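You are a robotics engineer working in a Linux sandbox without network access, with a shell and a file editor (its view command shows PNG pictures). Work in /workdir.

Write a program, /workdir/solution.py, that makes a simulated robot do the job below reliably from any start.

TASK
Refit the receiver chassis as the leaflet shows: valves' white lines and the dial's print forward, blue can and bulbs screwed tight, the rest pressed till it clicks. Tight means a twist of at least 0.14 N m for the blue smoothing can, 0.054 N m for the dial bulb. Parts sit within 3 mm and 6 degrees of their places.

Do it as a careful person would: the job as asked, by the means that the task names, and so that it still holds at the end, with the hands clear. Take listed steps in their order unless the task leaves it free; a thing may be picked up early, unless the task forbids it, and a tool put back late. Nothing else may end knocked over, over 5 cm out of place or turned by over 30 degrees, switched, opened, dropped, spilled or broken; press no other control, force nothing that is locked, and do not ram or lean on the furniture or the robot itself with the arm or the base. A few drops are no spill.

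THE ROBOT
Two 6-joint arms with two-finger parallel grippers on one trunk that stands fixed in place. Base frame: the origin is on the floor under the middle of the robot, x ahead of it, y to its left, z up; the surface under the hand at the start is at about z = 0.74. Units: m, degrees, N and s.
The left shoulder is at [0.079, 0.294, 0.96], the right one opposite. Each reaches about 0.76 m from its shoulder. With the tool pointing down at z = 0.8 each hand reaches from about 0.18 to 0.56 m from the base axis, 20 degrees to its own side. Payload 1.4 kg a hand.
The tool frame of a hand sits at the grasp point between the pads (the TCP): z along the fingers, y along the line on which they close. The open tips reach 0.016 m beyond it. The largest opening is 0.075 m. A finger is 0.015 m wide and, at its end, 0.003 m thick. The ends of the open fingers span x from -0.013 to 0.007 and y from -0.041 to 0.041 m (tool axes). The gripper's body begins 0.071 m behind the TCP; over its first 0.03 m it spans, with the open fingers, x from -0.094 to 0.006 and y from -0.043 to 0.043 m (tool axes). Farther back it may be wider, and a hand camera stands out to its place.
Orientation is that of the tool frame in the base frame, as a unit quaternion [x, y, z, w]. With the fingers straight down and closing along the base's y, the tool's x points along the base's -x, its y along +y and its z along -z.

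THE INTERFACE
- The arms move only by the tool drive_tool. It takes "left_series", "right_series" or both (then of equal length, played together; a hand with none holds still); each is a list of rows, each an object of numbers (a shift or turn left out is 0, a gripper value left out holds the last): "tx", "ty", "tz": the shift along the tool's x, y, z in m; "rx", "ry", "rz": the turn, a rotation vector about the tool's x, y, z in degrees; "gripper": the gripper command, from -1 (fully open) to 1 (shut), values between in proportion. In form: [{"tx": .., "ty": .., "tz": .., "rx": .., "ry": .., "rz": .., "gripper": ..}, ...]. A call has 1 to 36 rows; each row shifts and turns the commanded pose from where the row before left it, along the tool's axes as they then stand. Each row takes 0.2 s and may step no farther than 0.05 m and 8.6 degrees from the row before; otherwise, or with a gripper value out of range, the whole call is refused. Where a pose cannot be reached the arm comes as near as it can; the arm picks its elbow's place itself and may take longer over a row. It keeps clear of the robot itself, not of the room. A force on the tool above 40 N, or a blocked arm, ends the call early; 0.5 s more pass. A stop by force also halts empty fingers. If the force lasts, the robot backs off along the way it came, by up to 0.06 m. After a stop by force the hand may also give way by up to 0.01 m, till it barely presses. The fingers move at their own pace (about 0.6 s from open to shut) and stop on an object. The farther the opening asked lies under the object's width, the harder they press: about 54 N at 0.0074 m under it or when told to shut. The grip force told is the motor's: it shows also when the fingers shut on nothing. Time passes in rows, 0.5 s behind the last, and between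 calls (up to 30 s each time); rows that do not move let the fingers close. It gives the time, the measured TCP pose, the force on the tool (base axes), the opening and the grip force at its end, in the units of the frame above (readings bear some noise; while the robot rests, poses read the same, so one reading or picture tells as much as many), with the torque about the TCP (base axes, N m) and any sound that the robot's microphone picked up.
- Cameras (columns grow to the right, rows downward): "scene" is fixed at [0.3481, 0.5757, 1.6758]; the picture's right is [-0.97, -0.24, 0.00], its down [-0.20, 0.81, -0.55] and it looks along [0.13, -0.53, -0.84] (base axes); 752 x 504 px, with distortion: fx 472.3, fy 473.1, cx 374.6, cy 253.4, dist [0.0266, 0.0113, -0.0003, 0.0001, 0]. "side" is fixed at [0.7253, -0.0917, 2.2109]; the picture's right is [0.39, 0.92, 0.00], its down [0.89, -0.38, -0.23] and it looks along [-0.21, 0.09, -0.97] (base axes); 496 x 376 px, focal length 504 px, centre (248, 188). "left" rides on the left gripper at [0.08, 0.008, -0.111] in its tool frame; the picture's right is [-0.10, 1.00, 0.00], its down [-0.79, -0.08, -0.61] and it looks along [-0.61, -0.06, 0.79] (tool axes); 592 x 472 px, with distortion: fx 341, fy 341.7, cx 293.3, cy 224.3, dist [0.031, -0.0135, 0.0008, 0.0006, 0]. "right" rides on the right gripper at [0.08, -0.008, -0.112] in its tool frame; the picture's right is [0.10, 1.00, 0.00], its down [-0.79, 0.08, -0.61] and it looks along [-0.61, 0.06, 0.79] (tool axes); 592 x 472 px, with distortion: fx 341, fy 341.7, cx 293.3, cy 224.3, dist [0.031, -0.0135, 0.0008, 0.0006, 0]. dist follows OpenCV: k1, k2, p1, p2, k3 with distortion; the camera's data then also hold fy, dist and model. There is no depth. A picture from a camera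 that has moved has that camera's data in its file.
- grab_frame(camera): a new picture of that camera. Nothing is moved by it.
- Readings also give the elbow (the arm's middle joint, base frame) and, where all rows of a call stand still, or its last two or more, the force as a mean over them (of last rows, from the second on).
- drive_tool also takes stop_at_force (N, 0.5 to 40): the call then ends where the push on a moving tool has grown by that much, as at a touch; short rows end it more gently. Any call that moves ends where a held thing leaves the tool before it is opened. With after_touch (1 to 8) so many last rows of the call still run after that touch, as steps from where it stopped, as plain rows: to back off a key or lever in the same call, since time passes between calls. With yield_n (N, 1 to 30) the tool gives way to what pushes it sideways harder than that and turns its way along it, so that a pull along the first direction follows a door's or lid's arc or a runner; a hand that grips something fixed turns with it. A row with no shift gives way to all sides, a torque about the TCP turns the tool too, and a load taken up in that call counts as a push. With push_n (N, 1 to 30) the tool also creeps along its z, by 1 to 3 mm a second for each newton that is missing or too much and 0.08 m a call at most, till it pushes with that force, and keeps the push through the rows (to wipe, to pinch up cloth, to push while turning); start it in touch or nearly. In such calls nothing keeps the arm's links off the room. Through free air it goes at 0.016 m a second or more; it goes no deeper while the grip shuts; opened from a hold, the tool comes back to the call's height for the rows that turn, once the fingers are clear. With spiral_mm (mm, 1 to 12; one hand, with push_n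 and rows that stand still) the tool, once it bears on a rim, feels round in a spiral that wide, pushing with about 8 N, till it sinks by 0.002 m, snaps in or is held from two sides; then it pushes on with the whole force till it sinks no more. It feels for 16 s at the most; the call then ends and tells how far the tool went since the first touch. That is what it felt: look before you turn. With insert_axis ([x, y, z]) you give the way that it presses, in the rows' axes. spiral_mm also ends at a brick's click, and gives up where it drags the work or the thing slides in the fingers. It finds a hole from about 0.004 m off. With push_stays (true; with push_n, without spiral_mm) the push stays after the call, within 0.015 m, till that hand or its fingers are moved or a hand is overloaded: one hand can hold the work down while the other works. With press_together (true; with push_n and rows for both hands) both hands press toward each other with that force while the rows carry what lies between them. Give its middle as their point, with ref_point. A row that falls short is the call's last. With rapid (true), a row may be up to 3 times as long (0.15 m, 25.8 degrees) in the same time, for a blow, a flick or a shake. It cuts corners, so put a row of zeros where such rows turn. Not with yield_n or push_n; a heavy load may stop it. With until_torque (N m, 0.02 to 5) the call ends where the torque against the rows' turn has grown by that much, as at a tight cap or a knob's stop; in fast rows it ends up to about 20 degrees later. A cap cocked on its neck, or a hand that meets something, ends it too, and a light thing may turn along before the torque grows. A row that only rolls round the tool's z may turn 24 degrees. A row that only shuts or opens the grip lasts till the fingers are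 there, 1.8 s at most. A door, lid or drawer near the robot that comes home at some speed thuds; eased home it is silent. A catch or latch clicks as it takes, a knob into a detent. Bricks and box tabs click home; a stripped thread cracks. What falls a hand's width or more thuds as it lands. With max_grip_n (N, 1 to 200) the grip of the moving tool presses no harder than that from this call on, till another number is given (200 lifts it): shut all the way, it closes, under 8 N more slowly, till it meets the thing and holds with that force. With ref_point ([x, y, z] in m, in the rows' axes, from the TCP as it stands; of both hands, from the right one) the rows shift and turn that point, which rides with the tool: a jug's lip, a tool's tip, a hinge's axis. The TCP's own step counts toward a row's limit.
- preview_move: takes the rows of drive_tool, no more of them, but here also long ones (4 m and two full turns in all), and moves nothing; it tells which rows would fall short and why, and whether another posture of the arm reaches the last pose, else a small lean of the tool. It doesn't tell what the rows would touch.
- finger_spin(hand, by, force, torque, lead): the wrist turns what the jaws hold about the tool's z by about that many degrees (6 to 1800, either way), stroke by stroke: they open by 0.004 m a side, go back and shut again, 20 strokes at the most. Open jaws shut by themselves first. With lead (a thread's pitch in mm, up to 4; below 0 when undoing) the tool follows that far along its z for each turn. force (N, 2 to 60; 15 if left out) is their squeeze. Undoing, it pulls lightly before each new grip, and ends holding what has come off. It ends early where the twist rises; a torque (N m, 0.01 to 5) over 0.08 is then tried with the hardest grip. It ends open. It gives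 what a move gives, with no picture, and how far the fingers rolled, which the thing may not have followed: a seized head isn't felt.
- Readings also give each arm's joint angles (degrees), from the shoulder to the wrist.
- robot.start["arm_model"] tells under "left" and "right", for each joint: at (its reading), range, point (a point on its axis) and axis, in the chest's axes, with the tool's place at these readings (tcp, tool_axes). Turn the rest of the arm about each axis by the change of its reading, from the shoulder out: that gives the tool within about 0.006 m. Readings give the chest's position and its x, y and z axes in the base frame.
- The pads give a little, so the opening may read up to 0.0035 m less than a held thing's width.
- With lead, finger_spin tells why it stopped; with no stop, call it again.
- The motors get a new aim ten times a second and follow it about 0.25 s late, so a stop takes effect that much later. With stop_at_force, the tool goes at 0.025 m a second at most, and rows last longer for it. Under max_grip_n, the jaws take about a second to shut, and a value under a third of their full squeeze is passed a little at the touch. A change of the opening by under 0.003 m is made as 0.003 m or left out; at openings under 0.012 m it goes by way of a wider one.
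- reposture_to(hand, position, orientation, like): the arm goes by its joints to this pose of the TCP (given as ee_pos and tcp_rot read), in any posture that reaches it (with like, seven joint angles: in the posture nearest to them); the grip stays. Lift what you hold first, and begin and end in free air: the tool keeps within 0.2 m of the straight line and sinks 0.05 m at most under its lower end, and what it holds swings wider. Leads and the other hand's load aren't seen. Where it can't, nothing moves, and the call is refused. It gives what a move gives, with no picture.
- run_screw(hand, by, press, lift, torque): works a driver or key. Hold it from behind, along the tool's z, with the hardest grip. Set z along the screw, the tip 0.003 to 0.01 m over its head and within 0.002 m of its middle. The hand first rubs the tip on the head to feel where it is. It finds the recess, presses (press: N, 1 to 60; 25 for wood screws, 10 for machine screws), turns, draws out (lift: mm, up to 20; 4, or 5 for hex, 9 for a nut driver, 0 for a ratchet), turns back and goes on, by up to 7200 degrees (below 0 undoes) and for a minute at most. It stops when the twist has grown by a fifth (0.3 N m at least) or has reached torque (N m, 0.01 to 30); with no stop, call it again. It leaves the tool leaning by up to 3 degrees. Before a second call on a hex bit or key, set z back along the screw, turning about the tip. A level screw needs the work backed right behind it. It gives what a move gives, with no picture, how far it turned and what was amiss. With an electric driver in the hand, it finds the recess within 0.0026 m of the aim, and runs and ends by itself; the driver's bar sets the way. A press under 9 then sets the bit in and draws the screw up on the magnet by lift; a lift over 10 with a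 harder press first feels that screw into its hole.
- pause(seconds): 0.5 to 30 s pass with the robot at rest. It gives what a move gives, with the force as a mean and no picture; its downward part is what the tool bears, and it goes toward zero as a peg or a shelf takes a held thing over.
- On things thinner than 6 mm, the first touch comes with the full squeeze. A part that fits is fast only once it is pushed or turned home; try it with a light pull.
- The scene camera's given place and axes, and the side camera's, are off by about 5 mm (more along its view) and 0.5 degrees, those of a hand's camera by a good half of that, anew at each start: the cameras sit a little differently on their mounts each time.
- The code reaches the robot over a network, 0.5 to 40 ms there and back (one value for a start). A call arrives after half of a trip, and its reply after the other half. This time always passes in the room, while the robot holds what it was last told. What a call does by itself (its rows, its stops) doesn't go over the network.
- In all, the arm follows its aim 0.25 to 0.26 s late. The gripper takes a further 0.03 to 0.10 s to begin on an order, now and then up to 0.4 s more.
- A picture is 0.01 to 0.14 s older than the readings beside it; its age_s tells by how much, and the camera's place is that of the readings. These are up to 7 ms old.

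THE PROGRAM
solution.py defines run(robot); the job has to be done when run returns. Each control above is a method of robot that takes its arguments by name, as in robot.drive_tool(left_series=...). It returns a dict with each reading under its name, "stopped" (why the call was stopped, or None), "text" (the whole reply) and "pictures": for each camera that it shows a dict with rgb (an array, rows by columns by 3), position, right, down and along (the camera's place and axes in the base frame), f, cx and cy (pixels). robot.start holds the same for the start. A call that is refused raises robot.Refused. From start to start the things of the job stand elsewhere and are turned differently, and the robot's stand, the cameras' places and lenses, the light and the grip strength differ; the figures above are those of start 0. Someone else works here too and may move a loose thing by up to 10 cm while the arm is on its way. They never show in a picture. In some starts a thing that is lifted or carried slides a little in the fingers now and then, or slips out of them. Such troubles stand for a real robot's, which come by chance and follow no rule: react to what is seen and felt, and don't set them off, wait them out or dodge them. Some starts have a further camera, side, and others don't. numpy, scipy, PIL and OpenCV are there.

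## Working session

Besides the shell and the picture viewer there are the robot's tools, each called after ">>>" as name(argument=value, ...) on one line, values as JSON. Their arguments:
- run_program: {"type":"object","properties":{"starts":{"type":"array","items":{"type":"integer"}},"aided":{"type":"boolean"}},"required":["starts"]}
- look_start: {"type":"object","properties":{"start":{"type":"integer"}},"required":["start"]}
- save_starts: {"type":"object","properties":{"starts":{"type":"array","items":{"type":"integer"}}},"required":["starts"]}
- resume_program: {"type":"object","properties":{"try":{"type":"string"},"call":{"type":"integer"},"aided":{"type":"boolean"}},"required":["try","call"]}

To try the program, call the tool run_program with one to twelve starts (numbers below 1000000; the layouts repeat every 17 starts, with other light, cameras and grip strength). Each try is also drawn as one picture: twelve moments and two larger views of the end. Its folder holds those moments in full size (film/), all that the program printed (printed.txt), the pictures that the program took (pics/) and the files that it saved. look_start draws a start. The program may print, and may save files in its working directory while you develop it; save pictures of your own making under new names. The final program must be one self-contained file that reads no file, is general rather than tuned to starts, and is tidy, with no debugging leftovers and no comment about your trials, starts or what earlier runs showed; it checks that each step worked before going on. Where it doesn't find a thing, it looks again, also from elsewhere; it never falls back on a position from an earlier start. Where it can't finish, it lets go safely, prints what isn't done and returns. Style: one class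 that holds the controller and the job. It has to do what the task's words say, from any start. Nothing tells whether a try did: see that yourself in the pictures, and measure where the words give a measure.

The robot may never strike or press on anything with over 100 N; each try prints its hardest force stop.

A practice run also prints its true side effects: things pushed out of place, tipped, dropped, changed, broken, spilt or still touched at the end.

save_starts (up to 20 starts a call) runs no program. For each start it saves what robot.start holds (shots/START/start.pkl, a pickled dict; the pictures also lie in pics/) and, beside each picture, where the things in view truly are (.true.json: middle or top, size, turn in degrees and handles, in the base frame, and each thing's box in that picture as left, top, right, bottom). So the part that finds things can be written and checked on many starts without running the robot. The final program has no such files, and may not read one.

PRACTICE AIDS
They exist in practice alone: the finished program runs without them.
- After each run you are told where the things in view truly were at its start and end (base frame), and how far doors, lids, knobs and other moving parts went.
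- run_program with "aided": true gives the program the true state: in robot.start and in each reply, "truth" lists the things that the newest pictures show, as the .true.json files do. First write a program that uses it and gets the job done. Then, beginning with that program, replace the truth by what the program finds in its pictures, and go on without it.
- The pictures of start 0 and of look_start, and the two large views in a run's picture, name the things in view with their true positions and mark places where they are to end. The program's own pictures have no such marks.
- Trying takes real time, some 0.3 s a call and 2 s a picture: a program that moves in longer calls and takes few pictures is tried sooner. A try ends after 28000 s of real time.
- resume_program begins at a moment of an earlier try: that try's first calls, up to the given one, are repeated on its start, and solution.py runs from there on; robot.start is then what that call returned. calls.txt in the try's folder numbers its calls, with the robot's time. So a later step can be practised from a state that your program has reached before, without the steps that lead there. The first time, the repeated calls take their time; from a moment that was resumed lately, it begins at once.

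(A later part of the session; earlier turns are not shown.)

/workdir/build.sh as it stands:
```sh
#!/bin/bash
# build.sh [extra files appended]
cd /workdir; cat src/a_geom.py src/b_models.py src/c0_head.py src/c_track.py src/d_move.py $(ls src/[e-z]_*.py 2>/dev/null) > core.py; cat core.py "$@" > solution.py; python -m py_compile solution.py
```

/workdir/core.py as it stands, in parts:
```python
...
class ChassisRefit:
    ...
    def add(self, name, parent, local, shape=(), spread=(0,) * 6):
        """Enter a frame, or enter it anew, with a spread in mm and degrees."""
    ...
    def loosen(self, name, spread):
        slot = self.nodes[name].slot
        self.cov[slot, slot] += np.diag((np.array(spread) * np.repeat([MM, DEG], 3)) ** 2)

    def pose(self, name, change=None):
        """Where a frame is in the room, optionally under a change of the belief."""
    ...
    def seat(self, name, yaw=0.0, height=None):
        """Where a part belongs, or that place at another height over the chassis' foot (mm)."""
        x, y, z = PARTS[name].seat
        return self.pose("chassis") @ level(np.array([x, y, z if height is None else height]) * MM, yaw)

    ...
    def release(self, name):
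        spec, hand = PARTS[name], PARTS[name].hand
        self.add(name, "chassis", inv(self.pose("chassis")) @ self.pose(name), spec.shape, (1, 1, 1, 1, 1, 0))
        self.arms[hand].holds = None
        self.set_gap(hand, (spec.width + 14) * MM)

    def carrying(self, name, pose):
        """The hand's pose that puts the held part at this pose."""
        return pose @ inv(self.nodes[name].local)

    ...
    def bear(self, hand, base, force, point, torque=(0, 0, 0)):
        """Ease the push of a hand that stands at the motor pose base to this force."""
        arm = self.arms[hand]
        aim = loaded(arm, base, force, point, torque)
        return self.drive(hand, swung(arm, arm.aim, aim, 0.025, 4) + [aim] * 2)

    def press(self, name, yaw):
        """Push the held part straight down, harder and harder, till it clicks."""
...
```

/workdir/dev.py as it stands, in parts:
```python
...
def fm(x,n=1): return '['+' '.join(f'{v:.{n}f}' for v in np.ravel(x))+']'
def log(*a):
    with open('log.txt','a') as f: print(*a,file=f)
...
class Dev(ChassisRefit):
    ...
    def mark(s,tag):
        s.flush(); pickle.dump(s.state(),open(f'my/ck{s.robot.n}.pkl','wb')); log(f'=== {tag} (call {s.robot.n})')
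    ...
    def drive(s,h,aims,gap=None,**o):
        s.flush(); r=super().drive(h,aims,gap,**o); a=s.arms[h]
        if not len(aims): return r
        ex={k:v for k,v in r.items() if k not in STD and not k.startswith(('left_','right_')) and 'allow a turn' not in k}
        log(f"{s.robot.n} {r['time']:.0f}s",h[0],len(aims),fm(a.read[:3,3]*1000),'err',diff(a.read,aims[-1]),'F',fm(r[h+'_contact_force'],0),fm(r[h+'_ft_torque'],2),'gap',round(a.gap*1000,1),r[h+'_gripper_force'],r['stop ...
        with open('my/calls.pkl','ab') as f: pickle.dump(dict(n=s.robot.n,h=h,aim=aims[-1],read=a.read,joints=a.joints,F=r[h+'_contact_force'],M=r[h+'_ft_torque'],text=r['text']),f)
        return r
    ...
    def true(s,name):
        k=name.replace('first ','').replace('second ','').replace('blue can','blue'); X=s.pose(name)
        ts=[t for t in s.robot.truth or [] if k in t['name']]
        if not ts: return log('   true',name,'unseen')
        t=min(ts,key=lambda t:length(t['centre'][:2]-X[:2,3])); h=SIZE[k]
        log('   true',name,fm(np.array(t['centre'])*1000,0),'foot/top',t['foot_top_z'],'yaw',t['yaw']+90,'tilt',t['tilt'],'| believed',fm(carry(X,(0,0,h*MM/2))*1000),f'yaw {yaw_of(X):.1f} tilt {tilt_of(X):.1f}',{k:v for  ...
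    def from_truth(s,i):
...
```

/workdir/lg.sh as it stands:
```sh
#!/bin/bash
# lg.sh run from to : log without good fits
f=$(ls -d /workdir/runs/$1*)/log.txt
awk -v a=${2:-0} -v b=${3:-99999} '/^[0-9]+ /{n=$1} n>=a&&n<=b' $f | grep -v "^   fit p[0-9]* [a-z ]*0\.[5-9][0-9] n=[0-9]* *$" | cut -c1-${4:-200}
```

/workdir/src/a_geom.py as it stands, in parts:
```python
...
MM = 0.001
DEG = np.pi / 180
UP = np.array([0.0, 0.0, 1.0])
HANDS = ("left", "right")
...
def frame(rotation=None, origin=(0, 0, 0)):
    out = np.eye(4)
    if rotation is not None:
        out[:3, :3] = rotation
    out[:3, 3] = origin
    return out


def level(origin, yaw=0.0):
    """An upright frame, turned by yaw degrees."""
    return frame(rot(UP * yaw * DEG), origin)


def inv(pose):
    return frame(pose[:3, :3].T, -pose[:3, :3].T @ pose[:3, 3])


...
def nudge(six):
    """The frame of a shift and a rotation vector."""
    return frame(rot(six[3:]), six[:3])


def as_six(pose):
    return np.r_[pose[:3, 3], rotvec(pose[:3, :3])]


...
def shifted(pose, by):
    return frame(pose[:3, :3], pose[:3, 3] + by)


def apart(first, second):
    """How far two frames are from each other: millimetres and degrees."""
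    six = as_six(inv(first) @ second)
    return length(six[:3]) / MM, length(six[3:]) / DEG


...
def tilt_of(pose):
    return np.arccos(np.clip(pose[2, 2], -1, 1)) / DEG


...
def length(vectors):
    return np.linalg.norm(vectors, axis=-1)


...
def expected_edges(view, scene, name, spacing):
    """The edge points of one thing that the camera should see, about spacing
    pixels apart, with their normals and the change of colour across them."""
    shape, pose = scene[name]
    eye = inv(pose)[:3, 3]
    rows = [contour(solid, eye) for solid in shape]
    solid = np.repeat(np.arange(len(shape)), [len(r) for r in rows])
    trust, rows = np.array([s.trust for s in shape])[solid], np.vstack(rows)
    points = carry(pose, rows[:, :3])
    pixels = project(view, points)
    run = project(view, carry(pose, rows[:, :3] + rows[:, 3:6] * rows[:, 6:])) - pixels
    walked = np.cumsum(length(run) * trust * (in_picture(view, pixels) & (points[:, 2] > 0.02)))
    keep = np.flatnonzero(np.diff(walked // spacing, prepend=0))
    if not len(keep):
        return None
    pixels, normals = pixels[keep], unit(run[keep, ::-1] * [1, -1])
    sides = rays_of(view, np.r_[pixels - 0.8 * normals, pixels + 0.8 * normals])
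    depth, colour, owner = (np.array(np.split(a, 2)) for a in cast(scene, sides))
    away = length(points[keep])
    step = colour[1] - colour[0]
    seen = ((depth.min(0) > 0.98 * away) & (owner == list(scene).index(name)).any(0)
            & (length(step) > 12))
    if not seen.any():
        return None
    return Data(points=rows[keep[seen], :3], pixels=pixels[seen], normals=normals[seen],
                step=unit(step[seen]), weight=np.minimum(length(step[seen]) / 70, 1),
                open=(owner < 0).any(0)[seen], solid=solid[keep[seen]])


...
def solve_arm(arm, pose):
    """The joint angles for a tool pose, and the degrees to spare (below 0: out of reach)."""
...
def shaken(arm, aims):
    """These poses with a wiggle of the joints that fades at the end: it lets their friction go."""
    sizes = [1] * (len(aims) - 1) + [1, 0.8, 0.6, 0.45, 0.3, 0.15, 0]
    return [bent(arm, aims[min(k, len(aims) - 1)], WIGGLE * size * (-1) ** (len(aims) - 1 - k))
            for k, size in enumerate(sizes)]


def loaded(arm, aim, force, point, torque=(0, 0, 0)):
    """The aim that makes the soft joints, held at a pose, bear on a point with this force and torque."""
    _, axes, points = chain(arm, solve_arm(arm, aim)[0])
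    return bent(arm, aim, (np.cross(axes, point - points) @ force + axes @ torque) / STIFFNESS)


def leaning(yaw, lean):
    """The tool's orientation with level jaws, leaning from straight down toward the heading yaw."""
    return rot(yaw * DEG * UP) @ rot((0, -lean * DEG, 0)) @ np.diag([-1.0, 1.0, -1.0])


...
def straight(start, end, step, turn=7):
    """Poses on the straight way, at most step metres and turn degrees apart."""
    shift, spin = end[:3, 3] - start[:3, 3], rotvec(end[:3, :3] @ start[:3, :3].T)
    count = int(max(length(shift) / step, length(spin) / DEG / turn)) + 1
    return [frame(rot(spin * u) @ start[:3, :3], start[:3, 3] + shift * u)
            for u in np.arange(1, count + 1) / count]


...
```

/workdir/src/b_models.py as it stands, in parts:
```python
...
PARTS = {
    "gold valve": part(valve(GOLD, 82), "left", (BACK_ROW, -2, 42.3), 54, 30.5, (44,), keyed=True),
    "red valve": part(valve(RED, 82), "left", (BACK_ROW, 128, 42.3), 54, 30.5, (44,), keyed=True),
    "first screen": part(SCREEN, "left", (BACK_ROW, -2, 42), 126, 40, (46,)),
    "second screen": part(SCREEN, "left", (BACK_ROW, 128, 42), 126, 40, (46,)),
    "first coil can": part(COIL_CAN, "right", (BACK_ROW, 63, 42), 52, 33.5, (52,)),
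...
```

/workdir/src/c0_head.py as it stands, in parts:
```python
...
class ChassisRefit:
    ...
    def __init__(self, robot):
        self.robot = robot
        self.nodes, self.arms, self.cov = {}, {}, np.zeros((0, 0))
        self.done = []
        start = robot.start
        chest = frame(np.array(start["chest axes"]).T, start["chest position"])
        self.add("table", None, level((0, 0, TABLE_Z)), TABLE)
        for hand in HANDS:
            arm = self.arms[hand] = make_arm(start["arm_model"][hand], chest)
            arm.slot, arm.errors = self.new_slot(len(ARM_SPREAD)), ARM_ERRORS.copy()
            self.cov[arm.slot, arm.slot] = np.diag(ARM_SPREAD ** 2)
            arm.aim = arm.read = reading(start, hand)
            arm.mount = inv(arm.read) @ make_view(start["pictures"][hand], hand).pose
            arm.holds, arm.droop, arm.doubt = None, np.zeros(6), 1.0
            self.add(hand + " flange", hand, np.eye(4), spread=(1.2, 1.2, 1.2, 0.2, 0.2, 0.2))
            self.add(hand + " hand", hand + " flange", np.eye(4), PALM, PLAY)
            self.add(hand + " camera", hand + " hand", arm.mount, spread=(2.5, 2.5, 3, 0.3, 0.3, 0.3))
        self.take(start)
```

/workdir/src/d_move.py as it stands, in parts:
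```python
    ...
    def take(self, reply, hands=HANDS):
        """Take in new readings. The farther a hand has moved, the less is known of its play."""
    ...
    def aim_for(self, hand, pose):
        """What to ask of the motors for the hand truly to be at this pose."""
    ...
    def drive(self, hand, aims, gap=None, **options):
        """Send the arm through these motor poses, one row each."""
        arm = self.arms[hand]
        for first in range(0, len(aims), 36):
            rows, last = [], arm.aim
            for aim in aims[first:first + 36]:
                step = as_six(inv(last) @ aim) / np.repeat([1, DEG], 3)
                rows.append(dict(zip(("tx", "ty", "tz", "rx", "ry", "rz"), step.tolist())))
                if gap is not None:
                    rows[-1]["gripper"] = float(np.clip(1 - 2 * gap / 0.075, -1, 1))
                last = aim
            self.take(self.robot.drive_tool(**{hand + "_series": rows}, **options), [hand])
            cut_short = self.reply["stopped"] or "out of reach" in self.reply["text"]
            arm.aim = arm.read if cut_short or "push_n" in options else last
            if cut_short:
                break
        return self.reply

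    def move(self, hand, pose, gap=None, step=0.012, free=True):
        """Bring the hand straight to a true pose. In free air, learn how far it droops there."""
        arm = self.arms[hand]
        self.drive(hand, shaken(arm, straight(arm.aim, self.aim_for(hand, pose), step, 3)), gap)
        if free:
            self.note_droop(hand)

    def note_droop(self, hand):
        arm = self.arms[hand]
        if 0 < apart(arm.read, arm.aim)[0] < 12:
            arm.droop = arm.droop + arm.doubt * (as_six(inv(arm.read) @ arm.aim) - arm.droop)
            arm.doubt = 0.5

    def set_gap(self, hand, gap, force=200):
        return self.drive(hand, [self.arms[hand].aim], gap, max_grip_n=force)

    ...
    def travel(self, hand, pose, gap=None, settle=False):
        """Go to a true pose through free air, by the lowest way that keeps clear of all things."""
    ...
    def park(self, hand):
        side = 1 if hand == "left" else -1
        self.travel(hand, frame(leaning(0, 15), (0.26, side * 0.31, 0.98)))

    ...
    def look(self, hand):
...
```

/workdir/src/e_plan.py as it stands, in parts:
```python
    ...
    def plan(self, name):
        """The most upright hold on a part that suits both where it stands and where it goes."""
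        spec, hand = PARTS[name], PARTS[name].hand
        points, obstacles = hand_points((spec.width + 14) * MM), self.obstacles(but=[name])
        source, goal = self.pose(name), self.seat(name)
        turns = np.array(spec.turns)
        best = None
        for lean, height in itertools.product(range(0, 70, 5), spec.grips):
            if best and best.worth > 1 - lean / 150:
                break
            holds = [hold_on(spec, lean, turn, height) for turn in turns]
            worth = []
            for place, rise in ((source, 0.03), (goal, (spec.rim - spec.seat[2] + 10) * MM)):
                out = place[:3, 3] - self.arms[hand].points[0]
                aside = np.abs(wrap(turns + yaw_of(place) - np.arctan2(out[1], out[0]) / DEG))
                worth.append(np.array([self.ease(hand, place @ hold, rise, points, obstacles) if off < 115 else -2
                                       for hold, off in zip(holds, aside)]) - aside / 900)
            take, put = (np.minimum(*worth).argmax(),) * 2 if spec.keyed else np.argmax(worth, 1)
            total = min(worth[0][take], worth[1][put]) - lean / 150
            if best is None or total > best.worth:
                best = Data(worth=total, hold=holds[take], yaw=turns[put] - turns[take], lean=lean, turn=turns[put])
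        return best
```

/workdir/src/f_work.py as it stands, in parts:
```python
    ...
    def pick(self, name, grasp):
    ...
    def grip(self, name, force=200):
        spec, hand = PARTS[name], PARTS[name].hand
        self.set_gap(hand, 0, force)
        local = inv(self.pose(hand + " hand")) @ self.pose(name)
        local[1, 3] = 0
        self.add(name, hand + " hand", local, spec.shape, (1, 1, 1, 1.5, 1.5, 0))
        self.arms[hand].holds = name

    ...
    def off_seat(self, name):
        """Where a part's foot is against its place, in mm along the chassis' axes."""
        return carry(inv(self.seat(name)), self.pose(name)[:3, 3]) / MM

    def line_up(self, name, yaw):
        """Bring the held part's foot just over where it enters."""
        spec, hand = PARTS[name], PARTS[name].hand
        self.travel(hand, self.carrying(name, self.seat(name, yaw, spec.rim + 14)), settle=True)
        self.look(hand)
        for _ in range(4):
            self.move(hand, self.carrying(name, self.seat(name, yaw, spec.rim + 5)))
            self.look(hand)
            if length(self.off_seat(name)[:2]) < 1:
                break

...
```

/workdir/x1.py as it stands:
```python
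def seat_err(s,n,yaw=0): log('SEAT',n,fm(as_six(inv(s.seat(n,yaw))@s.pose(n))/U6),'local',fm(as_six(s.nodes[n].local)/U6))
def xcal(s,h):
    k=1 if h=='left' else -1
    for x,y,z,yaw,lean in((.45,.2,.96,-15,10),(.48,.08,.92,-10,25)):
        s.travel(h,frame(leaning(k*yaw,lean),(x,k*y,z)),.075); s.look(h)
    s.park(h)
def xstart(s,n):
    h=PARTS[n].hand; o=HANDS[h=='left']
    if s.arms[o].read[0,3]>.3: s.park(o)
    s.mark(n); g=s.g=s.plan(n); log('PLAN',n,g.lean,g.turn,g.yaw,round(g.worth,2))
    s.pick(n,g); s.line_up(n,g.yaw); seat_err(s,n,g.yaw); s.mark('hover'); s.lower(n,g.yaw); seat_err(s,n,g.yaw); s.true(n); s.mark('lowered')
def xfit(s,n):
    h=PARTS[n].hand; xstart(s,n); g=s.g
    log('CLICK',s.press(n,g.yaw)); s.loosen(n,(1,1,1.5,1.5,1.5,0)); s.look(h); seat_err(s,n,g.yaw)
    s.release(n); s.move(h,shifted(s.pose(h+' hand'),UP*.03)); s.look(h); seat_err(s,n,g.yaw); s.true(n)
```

View /workdir/v/m1.png

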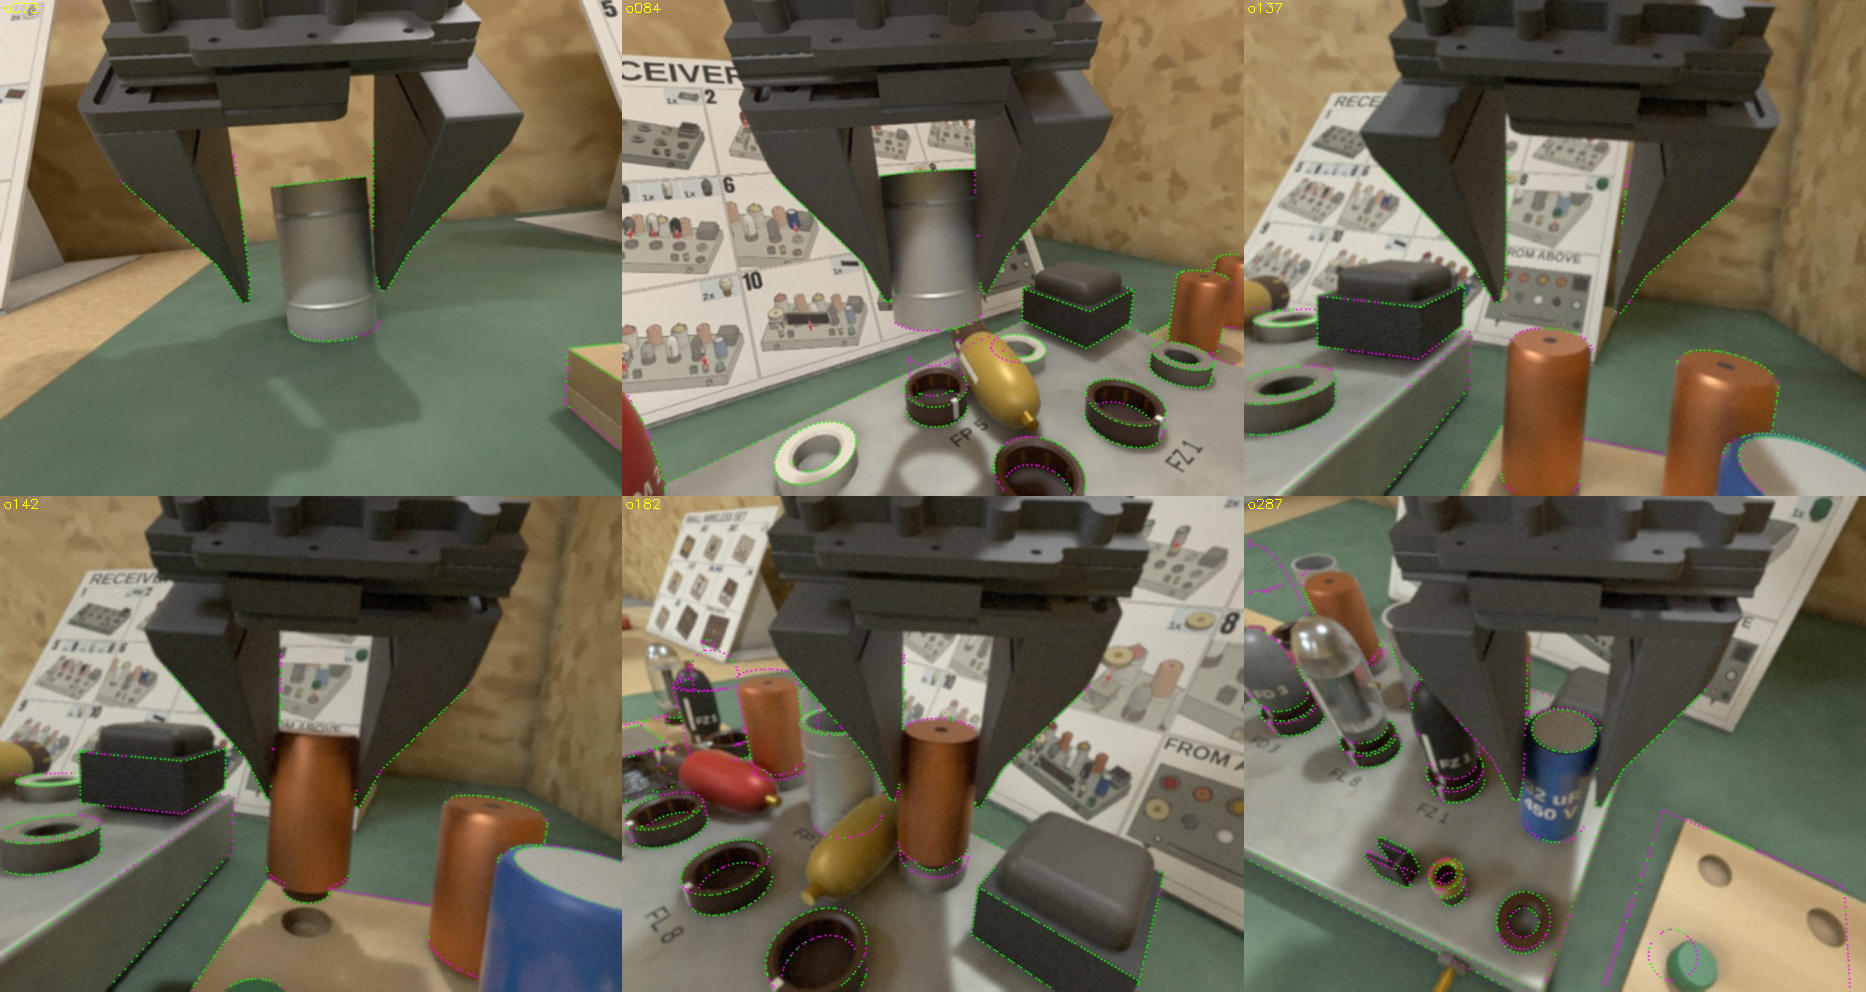

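```bash
cd /workdir && sed -i 's/depth.min(0) > 0.98 \* away/depth.min(0) > 0.985 * away - 0.003/' src/a_geom.py && cat > x2.py <<'EOF'
def run(robot):
    s=Dev(robot,'008_start2',28); h='left'; a=s.arms[h]; n='gold valve'
    for x in s.arms.values(): x.droop,x.doubt=np.zeros(6),1
    ax=lambda:(a.aim[:3,:3].T@-UP).tolist()
    for F in (10,25,25):
        s.drive(h,[a.aim]*25,push_n=F,insert_axis=ax()); log(s.reply['text'].split('time')[0],s.reply['text'].split('1.0]]')[-1]); s.look(h); seat_err(s,n)
    s.drive(h,[a.aim]*3)
    log(s.robot.preview_move(left_series=[{'tx':0.001}])['text'])
    log(s.press(n,0)); s.look(h); seat_err(s,n)
    base=s.aim_for(h,s.carrying(n,s.seat(n))); foot=(base@s.nodes[n].local)[:3,3]
    for F in (22,24,26,27,28,29,30,31,32,33,34):
        r=s.bear(h,base,-UP*F,foot); log(F,fm(solve_arm(a,loaded(a,base,-UP*F,foot))[0]-a.joints))
        if r['stopped']: break
    for i in range(2): s.drive(h,[a.aim]*3)
    s.release(n); s.drive(h,[a.aim]*3); s.drive(h,straight(a.aim,shifted(a.aim,UP*.05),.01))
    r=s.robot.pause(seconds=1); s.take(r); s.drive(h,[a.aim]*3)
EOF
./build.sh dev.py x1.py x2.py
```

```text
(no output)
```

>>> resume_program(try="008_start2", call=28, aided=true)

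```text
start 2: the program ran to its end; ended at 89 s after 28 calls; force stops 1, the hardest at 41 N; side effects: none; picture: runs/012_start2/film.png
truly, at the start (base frame, m): receiver chassis middle [0.528, -0.003, 0.784], turned -87.0 degrees; black dial glass middle [0.461, -0.401, 0.774], turned -154.0 degrees; red valve middle [0.543, 0.222, 0.787], turned -64.0 degrees; gold valve middle [0.479, 0.221, 0.787], turned -124.0 degrees; grey valve middle [0.541, 0.288, 0.783], turned -79.0 degrees; glass valve middle [0.605, 0.289, 0.792], turned -104.0 degrees; black valve middle [0.607, 0.223, 0.789], turned -49.0 degrees; cream tuning drum middle [0.477, 0.287, 0.758], turned -89.0 degrees; copper coil can middle [0.562, -0.226, 0.779], turned -91.0 degrees; silver valve screen middle [0.453, 0.362, 0.771], turned -93.0 degrees; copper coil can middle [0.561, -0.292, 0.779], turned -91.0 degrees; silver valve screen middle [0.703, 0.371, 0.771], turned -78.0 degrees; blue smoothing can middle [0.497, -0.291, 0.781], turned -91.0 degrees; green voltage plug middle [0.498, -0.225, 0.758], turned -91.0 degrees; dial bulb middle [0.434, -0.223, 0.761], turned -91.0 degrees; dial bulb middle [0.433, -0.289, 0.761], turned -91.0 degrees
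truly, at the end (base frame, m): receiver chassis middle [0.528, -0.003, 0.784], turned -87.0 degrees; black dial glass middle [0.461, -0.401, 0.774], turned -154.0 degrees; red valve middle [0.542, 0.222, 0.787], turned -64.0 degrees; gold valve middle [0.598, -0.002, 0.824], turned -85.0 degrees; grey valve middle [0.541, 0.288, 0.783], turned -79.0 degrees; glass valve middle [0.605, 0.289, 0.792], turned -104.0 degrees; black valve middle [0.606, 0.223, 0.789], turned -49.0 degrees; cream tuning drum middle [0.477, 0.287, 0.758], turned -89.0 degrees; copper coil can middle [0.562, -0.226, 0.779], turned -91.0 degrees; silver valve screen middle [0.453, 0.362, 0.771], turned -93.0 degrees; copper coil can middle [0.561, -0.292, 0.779], turned -91.0 degrees; silver valve screen middle [0.703, 0.371, 0.771], turned -78.0 degrees; blue smoothing can middle [0.497, -0.291, 0.781], turned -91.0 degrees; green voltage plug middle [0.498, -0.225, 0.758], turned -91.0 degrees; dial bulb middle [0.434, -0.223, 0.761], turned -91.0 degrees; dial bulb middle [0.433, -0.289, 0.761], turned -91.0 degrees
```

```bash
cd /workdir && ./lg.sh 012 0 999 330
```

```text
29 48s l 25 [590.4 -2.7 830.9] err [0.5 -0.2 2.6 0.1 -1.0 -0.2] F [-6 3 10] [0.04 0.20 0.01] gap 29.4 55.1  
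 
SEAT gold valve [0.9 -0.3 5.6 -0.1 -1.4 -0.2] local [20.1 -0.2 37.6 -9.1 -139.7 3.3]
31 54s l 25 [592.2 -5.1 822.5] err [1.8 -2.4 -8.4 1.8 -1.7 -0.1] F [-19 8 26] [-0.05 0.52 -0.05] gap 29.4 54.5  {'heard': 'snap'}
 
heard: snap
   fit p32 gold valve 0.46 n=132 
SEAT gold valve [4.2 -0.6 0.4 1.7 -3.4 -0.2] local [20.1 -0.2 37.5 -9.1 -139.6 3.2]
33 60s l 25 [592.5 -5.3 822.4] err [0.3 -0.2 -0.1 0.3 -0.3 0.0] F [-18 7 27] [-0.02 0.47 -0.06] gap 29.4 55.1  
 
   fit p34 gold valve 0.45 n=133 
SEAT gold valve [4.5 -0.6 0.6 2.1 -3.5 -0.2] local [20.2 -0.1 37.5 -9.1 -139.6 3.2]
35 62s l 3 [592.5 -5.3 822.4] err [0.0 0.0 0.0 0.0 0.1 0.0] F [-17 7 26] [-0.01 0.48 -0.08] gap 29.4 55.3  
every row is in reach
37 63s l 5 [592.6 -4.3 817.7] err [24.5 -12.0 31.4 -1.2 -6.9 0.1] F [-18 6 28] [0.14 0.14 0.03] gap 29.4 55.1  
38 64s l 4 [590.6 -3.7 813.2] err [46.3 -23.6 58.8 -3.8 -11.9 0.2] F [-17 7 34] [0.07 0.03 0.04] gap 29.4 55.0  
39 65s l 4 [593.9 -4.1 827.0] err [75.1 -37.3 101.2 -6.4 -19.7 0.5] F [-6 4 0] [0.03 -0.07 0.00] gap 29.4 54.2 stopped in row 2 (left hand): the force on the tool passed its limit at 41 N (the readings are from after the stop); the commanded pose is now the measured one {'stopped in row 2 (left hand)': 'the force on the tool pas
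40 68s l 10 [587.8 -2.4 817.9] err [95.9 -49.8 117.3 -10.4 -23.5 0.5] F [-2 1 22] [0.05 -0.29 -0.03] gap 29.4 54.9  
41 69s l 4 [584.9 -2.4 811.0] err [121.1 -64.7 132.1 -13.0 -29.1 0.3] F [1 -0 26] [0.07 -0.37 0.01] gap 29.4 55.1  
42 71s l 4 [592.5 -5.1 826.6] err [157.4 -82.8 165.7 -16.8 -38.4 0.7] F [-7 6 1] [-0.07 -0.16 0.08] gap 29.4 55.0 stopped in row 4 (left hand): the arm was blocked; the commanded pose is now the measured one {'stopped in row 4 (left hand)': 'the arm was blocked; the commanded pose is now the measured one'}
43 72s l 3 [593.2 -4.5 826.4] err [7.5 -3.5 12.3 -0.3 -1.9 -0.2] F [-2 0 4] [0.00 -0.11 -0.04] gap 29.4 55.0  
False
   fit p44 gold valve 0.45 n=132 
SEAT gold valve [4.3 -0.7 0.6 0.1 -0.6 -0.0] local [20.2 -0.1 37.5 -9.1 -139.5 3.2]
45 76s l 10 [586.0 -2.7 817.6] err [105.7 -55.2 122.4 -12.3 -26.2 0.7] F [1 0 22] [0.01 -0.34 -0.04] gap 29.4 55.3  
22 [0.0 9.3 4.3 15.4 -4.1 0.9]
46 77s l 3 [585.0 -2.6 814.8] err [115.9 -61.1 128.1 -13.4 -28.6 0.6] F [0 0 24] [-0.10 -0.44 -0.01] gap 29.4 55.1  
24 [0.0 10.1 4.4 17.1 -4.4 0.9]
47 78s l 3 [584.1 -1.8 810.7] err [126.3 -66.4 131.9 -14.4 -30.5 0.6] F [2 -1 24] [-0.04 -0.42 0.02] gap 29.4 54.9  
26 [0.0 10.6 5.0 18.2 -4.8 1.0]
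48 79s l 3 [583.5 -2.2 810.4] err [131.4 -69.8 135.4 -15.1 -31.9 0.6] F [2 -1 25] [-0.02 -0.45 0.01] gap 29.4 55.0  
27 [-0.1 11.2 4.6 19.3 -4.9 1.0]
49 81s l 3 [592.3 -4.9 826.7] err [145.9 -75.6 155.3 -16.5 -36.2 1.0] F [-7 5 0] [-0.10 -0.21 0.06] gap 29.4 54.6 stopped in row 3 (left hand): the arm was blocked; the commanded pose is now the measured one {'stopped in row 3 (left hand)': 'the arm was blocked; the commanded pose is now the measured one'}
28 [-0.1 13.0 4.4 22.2 -6.1 1.0]
50 82s l 3 [592.1 -4.9 826.6] err [-0.2 0.0 -0.1 0.0 0.3 0.0] F [-6 4 1] [0.01 -0.18 -0.01] gap 29.4 54.6  
51 83s l 3 [592.1 -4.9 826.7] err [-0.2 0.0 0.0 0.0 0.3 0.0] F [-7 5 1] [0.02 -0.13 0.00] gap 29.4 54.6  
52 84s l 1 [587.0 -2.6 816.5] err [-5.3 2.3 -10.2 0.9 2.4 -0.4] F [2 -2 2] [0.01 -0.03 0.03] gap 44.4 0.1  
53 85s l 3 [586.8 -2.8 816.4] err [-5.5 2.1 -10.3 0.9 2.4 -0.4] F [-1 0 1] [-0.02 -0.02 0.02] gap 44.4 0.2  
54 87s l 6 [586.4 -2.2 855.3] err [-5.9 2.7 -21.4 1.6 3.7 -0.4] F [5 -4 -1] [0.00 -0.04 0.04] gap 44.4 0.1  
56 90s l 3 [586.3 -2.4 855.0] err [-6.0 2.5 -21.7 1.6 3.7 -0.4] F [0 -0 0] [0.03 -0.02 0.07] gap 44.4 0.1  
```

```bash
cd /workdir && sed -i "s/and 'allow a turn' not in k}/and 'allow a turn' not in k and 'stopped' not in k}/" dev.py && cat > x2.py <<'EOF'
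def run(robot):
    s=Dev(robot,'008_start2',28); h='left'; a=s.arms[h]; n='gold valve'
    for x in s.arms.values(): x.droop,x.doubt=np.zeros(6),1
    base=s.aim_for(h,s.carrying(n,s.seat(n))); foot=(base@s.nodes[n].local)[:3,3]
    s.bear(h,base,-UP*2,foot)
    for F,st,hold in ((30,5,0),(34,5,0),(34,5,2),(34,2,2),(34,2,6),(38,4,2)):
        up=list(np.linspace(2,F,int((F-2)/st)+2)[1:]); down=list(np.linspace(F,2,9)[1:])
        r=s.drive(h,[loaded(a,base,-UP*f,foot) for f in up+[F]*hold+down]); log(F,st,hold,len(up))
        if r['stopped']: break
    s.look(h); seat_err(s,n)
EOF
./build.sh dev.py x1.py x2.py
```

```text
(no output)
```

>>> resume_program(try="008_start2", call=28, aided=true)

```text
start 2: the program ran to its end; ended at 71 s after 8 calls; force stops 0; side effects: rc pentode is still touched; picture: runs/013_start2/film.png
truly, at the start (base frame, m): receiver chassis middle [0.528, -0.003, 0.784], turned -87.0 degrees; black dial glass middle [0.461, -0.401, 0.774], turned -154.0 degrees; red valve middle [0.543, 0.222, 0.787], turned -64.0 degrees; gold valve middle [0.479, 0.221, 0.787], turned -124.0 degrees; grey valve middle [0.541, 0.288, 0.783], turned -79.0 degrees; glass valve middle [0.605, 0.289, 0.792], turned -104.0 degrees; black valve middle [0.607, 0.223, 0.789], turned -49.0 degrees; cream tuning drum middle [0.477, 0.287, 0.758], turned -89.0 degrees; copper coil can middle [0.562, -0.226, 0.779], turned -91.0 degrees; silver valve screen middle [0.453, 0.362, 0.771], turned -93.0 degrees; copper coil can middle [0.561, -0.292, 0.779], turned -91.0 degrees; silver valve screen middle [0.703, 0.371, 0.771], turned -78.0 degrees; blue smoothing can middle [0.497, -0.291, 0.781], turned -91.0 degrees; green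 voltage plug middle [0.498, -0.225, 0.758], turned -91.0 degrees; dial bulb middle [0.434, -0.223, 0.761], turned -91.0 degrees; dial bulb middle [0.433, -0.289, 0.761], turned -91.0 degrees
truly, at the end (base frame, m): receiver chassis middle [0.528, -0.003, 0.784], turned -87.0 degrees; black dial glass middle [0.461, -0.401, 0.774], turned -154.0 degrees; red valve middle [0.542, 0.222, 0.787], turned -64.0 degrees; gold valve middle [0.595, -0.002, 0.823], turned -86.0 degrees; grey valve middle [0.541, 0.288, 0.783], turned -79.0 degrees; glass valve middle [0.605, 0.289, 0.792], turned -104.0 degrees; black valve middle [0.606, 0.223, 0.789], turned -49.0 degrees; cream tuning drum middle [0.477, 0.287, 0.758], turned -89.0 degrees; copper coil can middle [0.562, -0.226, 0.779], turned -91.0 degrees; silver valve screen middle [0.453, 0.362, 0.771], turned -93.0 degrees; copper coil can middle [0.561, -0.292, 0.779], turned -91.0 degrees; silver valve screen middle [0.703, 0.371, 0.771], turned -78.0 degrees; blue smoothing can middle [0.497, -0.291, 0.781], turned -91.0 degrees; green voltage plug middle [0.498, -0.225, 0.758], turned -91.0 degrees; dial bulb middle [0.434, -0.223, 0.761], turned -91.0 degrees; dial bulb middle [0.433, -0.289, 0.761], turned -91.0 degrees
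```

```bash
cd /workdir && ./lg.sh 013 0 999 330
```

```text
29 43s l 3 [589.8 -4.2 834.8] err [8.7 -5.2 23.2 -1.3 -3.0 0.1] F [-2 0 5] [-0.02 0.05 -0.04] gap 29.4 55.0  
30 46s l 14 [590.9 -2.8 826.5] err [9.8 -3.8 14.9 -1.7 -2.7 0.4] F [-6 4 2] [-0.09 -0.16 0.02] gap 29.4 54.7  {'heard': 'snap'}
30 5 0 6
31 50s l 15 [590.6 -3.2 826.7] err [9.5 -4.2 15.1 -1.3 -2.9 0.4] F [-3 2 1] [0.03 -0.12 0.03] gap 29.4 54.1  
34 5 0 7
32 54s l 17 [589.9 -4.6 827.1] err [8.8 -5.6 15.5 -1.3 -3.0 0.1] F [4 -3 2] [0.03 -0.01 0.02] gap 29.4 55.3  
34 5 2 7
33 60s l 27 [590.5 -4.0 826.7] err [9.4 -5.0 15.1 -1.3 -2.6 0.3] F [-7 4 -0] [0.02 -0.14 0.00] gap 29.4 55.5  
34 2 2 17
34 67s l 31 [590.9 -3.5 826.5] err [9.8 -4.5 14.9 -1.0 -2.4 0.3] F [-6 4 2] [0.02 -0.12 -0.03] gap 29.4 54.9  
34 2 6 17
35 71s l 20 [591.1 -2.5 826.1] err [10.0 -3.5 14.5 -1.3 -2.6 0.3] F [-6 5 2] [-0.02 -0.13 0.02] gap 29.4 54.8  
38 4 2 10
   fit p36 gold valve 0.48 n=133 
SEAT gold valve [1.1 -0.4 0.1 -0.4 -0.4 0.1] local [20.0 -0.2 37.6 -9.2 -139.8 3.2]
```

```bash
cd /workdir && python - <<'EOF'
p='src/d_move.py'; s=open(p).read()
s=s.replace('''            cut_short = self.reply["stopped"] or "out of reach" in self.reply["text"]
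            arm.aim = arm.read if cut_short or "push_n" in options else last
            if cut_short:
                break
''','''            arm.aim = last
            if self.reply["stopped"] or "out of reach" in self.reply["text"]:
                arm.aim, arm.astray = arm.read, True
                break
''')
s=s.replace('''        if 0 < apart(arm.read, arm.aim)[0] < 12:
''','''        if arm.aim is arm.read:
            return
        if arm.astray:  # a call that was cut short leaves the command only roughly known
            arm.aim, arm.astray = arm.read @ nudge(arm.droop), False
        elif apart(arm.read, arm.aim)[0] < 16:
''')
s=s.replace("def move(self, hand, pose, gap=None, step=0.012, free=True):","def move(self, hand, pose, gap=None, step=0.012):").replace("""        if free:
            self.note_droop(hand)
""","""        self.note_droop(hand)
""").replace("Bring the hand straight to a true pose. In free air, learn how far it droops there.","Bring the hand straight to a true pose in free air, and learn how far it droops there.")
open(p,'w').write(s)
p='src/c0_head.py'; s=open(p).read()
s=s.replace("arm.holds, arm.droop, arm.doubt = None, np.zeros(6), 1.0","arm.holds, arm.droop, arm.doubt, arm.astray = None, np.zeros(6), 1.0, False")
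open(p,'w').write(s)
p='src/a_geom.py'; s=open(p).read()
s=s.replace("sizes = [1] * (len(aims) - 1) +","sizes = [0.4] * (len(aims) - 1) +")
open(p,'w').write(s)
p='src/e_plan.py'; s=open(p).read()
s=s.replace('''            take, put = (np''','''            sweep = 0
            if spec.twist:  # the hand also has to go on clockwise from where it sets the part in
                spans = [np.min([np.roll(worth[1], k) for k in range(n + 1)], 0) - 2.5 / n for n in range(4, 25)]
                sweep = 4 + int(np.argmax(np.max(spans, 1)))
                worth = [worth[0] - 2.5 / sweep, spans[sweep - 4]]
            take, put = (np''').replace("lean=lean, turn=turns[put])","sweep=7.5 * sweep,\n                            lean=lean, turn=turns[put])")
open(p,'w').write(s)
p='src/f_work.py'; s=open(p).read()
s=s[:s.index("    def line_up")]+'''    def line_up(self, name, yaw, height, aside):
        """Bring the held part's foot over its place, at this height."""
        hand = PARTS[name].hand
        for allowed in (0.7, 0.9, 1.2, 1.5, 2):
            self.move(hand, self.carrying(name, self.seat(name, 0, height) @ level(np.r_[aside, 0] * MM, yaw)))
            self.look(hand)
            if length(self.off_seat(name)[:2] - aside) < allowed:
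                break

    def height_of(self, name):
        return PARTS[name].seat[2] + self.off_seat(name)[2]

    def pushes(self, name, base, forces):
        """The aims that make the hand, standing at the motor pose base, push its part straight down."""
        foot = (base @ self.nodes[name].local)[:3, 3]
        return [loaded(self.arms[PARTS[name].hand], base, -UP * force, foot) for force in forces]

    def enter(self, name, yaw):
        """Set the held part into its opening with a light push."""
        spec, hand = PARTS[name], PARTS[name].hand
        arm, aside = self.arms[hand], np.zeros(2)
        for _ in range(6):
            self.line_up(name, yaw, spec.rim + 4, aside)
            base = shifted(arm.aim, -UP * (self.height_of(name) - spec.rim + 3) * MM)
            self.drive(hand, straight(arm.aim, base, 0.002) + [base] + shaken(arm, self.pushes(name, base, (0.5, 1, 2, 3))))
            self.look(hand)
            if self.height_of(name) < spec.rim - 1.2:
                return True
            aside = aside - 0.6 * self.off_seat(name)[:2]
        return False

    def press(self, name, yaw):
        """Push the held part straight down, in ever firmer strokes, till it clicks."""
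        hand = PARTS[name].hand
        base = self.aim_for(hand, self.carrying(name, self.seat(name, yaw)))
        for peak in (12, 18, 24, 30, 35):
            forces = np.r_[np.arange(3, peak, 3), [peak] * 3, np.arange(peak, 0, -3.5), 0.5]
            if "snap" in self.drive(hand, self.pushes(name, base, forces)).get("heard", ""):
                return True
        return False
'''
open(p,'w').write(s)
p='src/d_move.py'; s=open(p).read()
s=s.replace('''        arm = self.arms[hand]
        for first in range(0, len(aims), 36):''','''        arm = self.arms[hand]
        aims = [aim for a, b in zip([arm.aim] + aims, aims) for aim in straight(a, b, 0.048, 8.4)]
        for first in range(0, len(aims), 36):''')
open(p,'w').write(s)
EOF
cat > x1.py <<'EOF'
def seat_err(s,n,yaw=0): log('SEAT',n,fm(np.r_[s.off_seat(n),as_six(inv(s.seat(n,yaw))@s.pose(n))[3:]/DEG]))
def xcal(s,h):
    k=1 if h=='left' else -1
    for x,y,z,yaw,lean in((.45,.2,.96,-15,10),(.48,.08,.92,-10,25)):
        s.travel(h,frame(leaning(k*yaw,lean),(x,k*y,z)),.075); s.look(h)
    s.park(h)
def xstart(s,n):
    h=PARTS[n].hand; o=HANDS[h=='left']
    if s.arms[o].read[0,3]>.3: s.park(o)
    s.mark(n); g=s.g=s.plan(n); log('PLAN',n,g.lean,g.turn,g.yaw,g.sweep,round(g.worth,2))
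    s.pick(n,g); s.travel(h,s.carrying(n,s.seat(n,g.yaw,PARTS[n].rim+16)),settle=True); s.look(h); s.mark('hover'); log('ENTER',s.enter(n,g.yaw)); s.true(n); s.mark('lowered')
def xfit(s,n):
    h=PARTS[n].hand; xstart(s,n); g=s.g
    log('CLICK',s.press(n,g.yaw)); s.loosen(n,(1,1,1.5,1.5,1.5,0)); s.look(h)
    s.release(n); s.move(h,shifted(s.pose(h+' hand'),UP*.03)); s.look(h); seat_err(s,n,g.yaw); s.true(n)
_look=Dev.look
def look(s,h):
    v=_look(s,h); n=s.arms[h].holds
    if n and length(s.off_seat(n)[:2])<30: log('      off',fm(s.off_seat(n)),'h %.1f tilt %.1f'%(s.height_of(n),tilt_of(s.pose(n))),'fit',v.bench and round(v.bench.score,2),v.held and round(v.held.score,2))
    return v
Dev.look=look
EOF
cat > x2.py <<'EOF'
def xstroke(s,n,sweep,grip,push=3):
    h=PARTS[n].hand; a=s.arms[h]; g=s.g; z=s.height_of(n)
    at=lambda y:s.aim_for(h,s.seat(n,y,z)@G)
    G=inv(s.nodes[n].local)
    ys=np.linspace(g.yaw,g.yaw-sweep,int(sweep/7)+2)
    s.drive(h,[s.pushes(n,at(y),[push])[0] for y in ys]+[at(ys[-1])]); s.look(h); s.true(n)
    s.release(n); z=s.height_of(n); G=g.hold
    s.drive(h,[at(y) for y in ys[::-1]]+shaken(a,[at(ys[0])])); s.note_droop(h)
    s.add(n,'chassis',inv(s.pose('chassis'))@s.seat(n,g.yaw,z),PARTS[n].shape,(.3,.3,1,.5,.5,0)); s.look(h); s.true(n)
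    s.grip(n,grip); s.mark('regrip')
def run(robot):
    s=Dev(robot); s.from_truth(2); s.park('left'); xcal(s,'right'); xcal(s,'left')
    xfit(s,'tuning drum')
    n='blue can'; xstart(s,n); s.set_gap('right',0,12)
    for i in range(7): xstroke(s,n,s.g.sweep,12)
    xfit(s,'voltage plug')
    n='second bulb'; xstart(s,n); s.set_gap('right',0,8)
    for i in range(7): xstroke(s,n,s.g.sweep,8,2)
    xfit(s,'dial glass')
EOF
cat > lg.sh <<'EOF'
#!/bin/bash
# lg.sh run from to width : log without fits
f=$(ls -d /workdir/runs/$1*)/log.txt
awk -v a=${2:-0} -v b=${3:-99999} '/^[0-9]+ [0-9]+s /{n=$1} n>=a&&n<=b' $f | grep -v "^   fit p" | sed -E 's/^([0-9]+) [0-9]+s ([lr] [0-9]+) \[[^]]*\] err/\1 \2/; s/foot.top //; s/believed //' | cut -c1-${4:-200}
EOF
./build.sh dev.py x1.py x2.py
```

```text
(no output)
```

>>> run_program(starts=[2], aided=true)

```text
start 2: the program ran to its end; ended at 523 s after 229 calls; force stops 0; side effects: none; picture: runs/014_start2/film.png
truly, at the start (base frame, m): receiver chassis middle [0.528, -0.003, 0.784], turned -87.0 degrees; black dial glass middle [0.461, -0.401, 0.774], turned -154.0 degrees; red valve middle [0.543, 0.222, 0.787], turned -64.0 degrees; gold valve middle [0.479, 0.221, 0.787], turned -124.0 degrees; grey valve middle [0.541, 0.288, 0.783], turned -79.0 degrees; glass valve middle [0.605, 0.289, 0.792], turned -104.0 degrees; black valve middle [0.607, 0.223, 0.789], turned -49.0 degrees; cream tuning drum middle [0.477, 0.287, 0.758], turned -89.0 degrees; copper coil can middle [0.562, -0.226, 0.779], turned -91.0 degrees; silver valve screen middle [0.453, 0.362, 0.771], turned -93.0 degrees; copper coil can middle [0.561, -0.292, 0.779], turned -91.0 degrees; silver valve screen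 middle [0.703, 0.371, 0.771], turned -78.0 degrees; blue smoothing can middle [0.497, -0.291, 0.781], turned -91.0 degrees; green voltage plug middle [0.498, -0.225, 0.758], turned -91.0 degrees; dial bulb middle [0.434, -0.223, 0.761], turned -91.0 degrees; dial bulb middle [0.433, -0.289, 0.761], turned -91.0 degrees
truly, at the end (base frame, m): receiver chassis middle [0.527, -0.003, 0.784], turned -87.0 degrees; black dial glass middle [0.463, -0.007, 0.81], turned -88.0 degrees; red valve middle [0.543, 0.222, 0.787], turned -64.0 degrees; gold valve middle [0.479, 0.221, 0.787], turned -124.0 degrees; grey valve middle [0.541, 0.288, 0.783], turned -79.0 degrees; glass valve middle [0.605, 0.289, 0.792], turned -104.0 degrees; black valve middle [0.607, 0.223, 0.789], turned -49.0 degrees; cream tuning drum middle [0.522, 0.125, 0.823], turned 137.0 degrees; copper coil can middle [0.561, -0.226, 0.779], turned -95.0 degrees; silver valve screen middle [0.453, 0.362, 0.771], turned -93.0 degrees; copper coil can middle [0.561, -0.292, 0.779], turned -91.0 degrees; silver valve screen middle [0.703, 0.371, 0.771], turned -78.0 degrees; blue smoothing can middle [0.533, -0.133, 0.818], turned 75.0 degrees; green voltage plug middle [0.472, -0.147, 0.797], turned -83.0 degrees; dial bulb middle [0.434, -0.224, 0.761], turned -91.0 degrees; dial bulb middle [0.47, -0.108, 0.812], turned 9.0 degrees
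```

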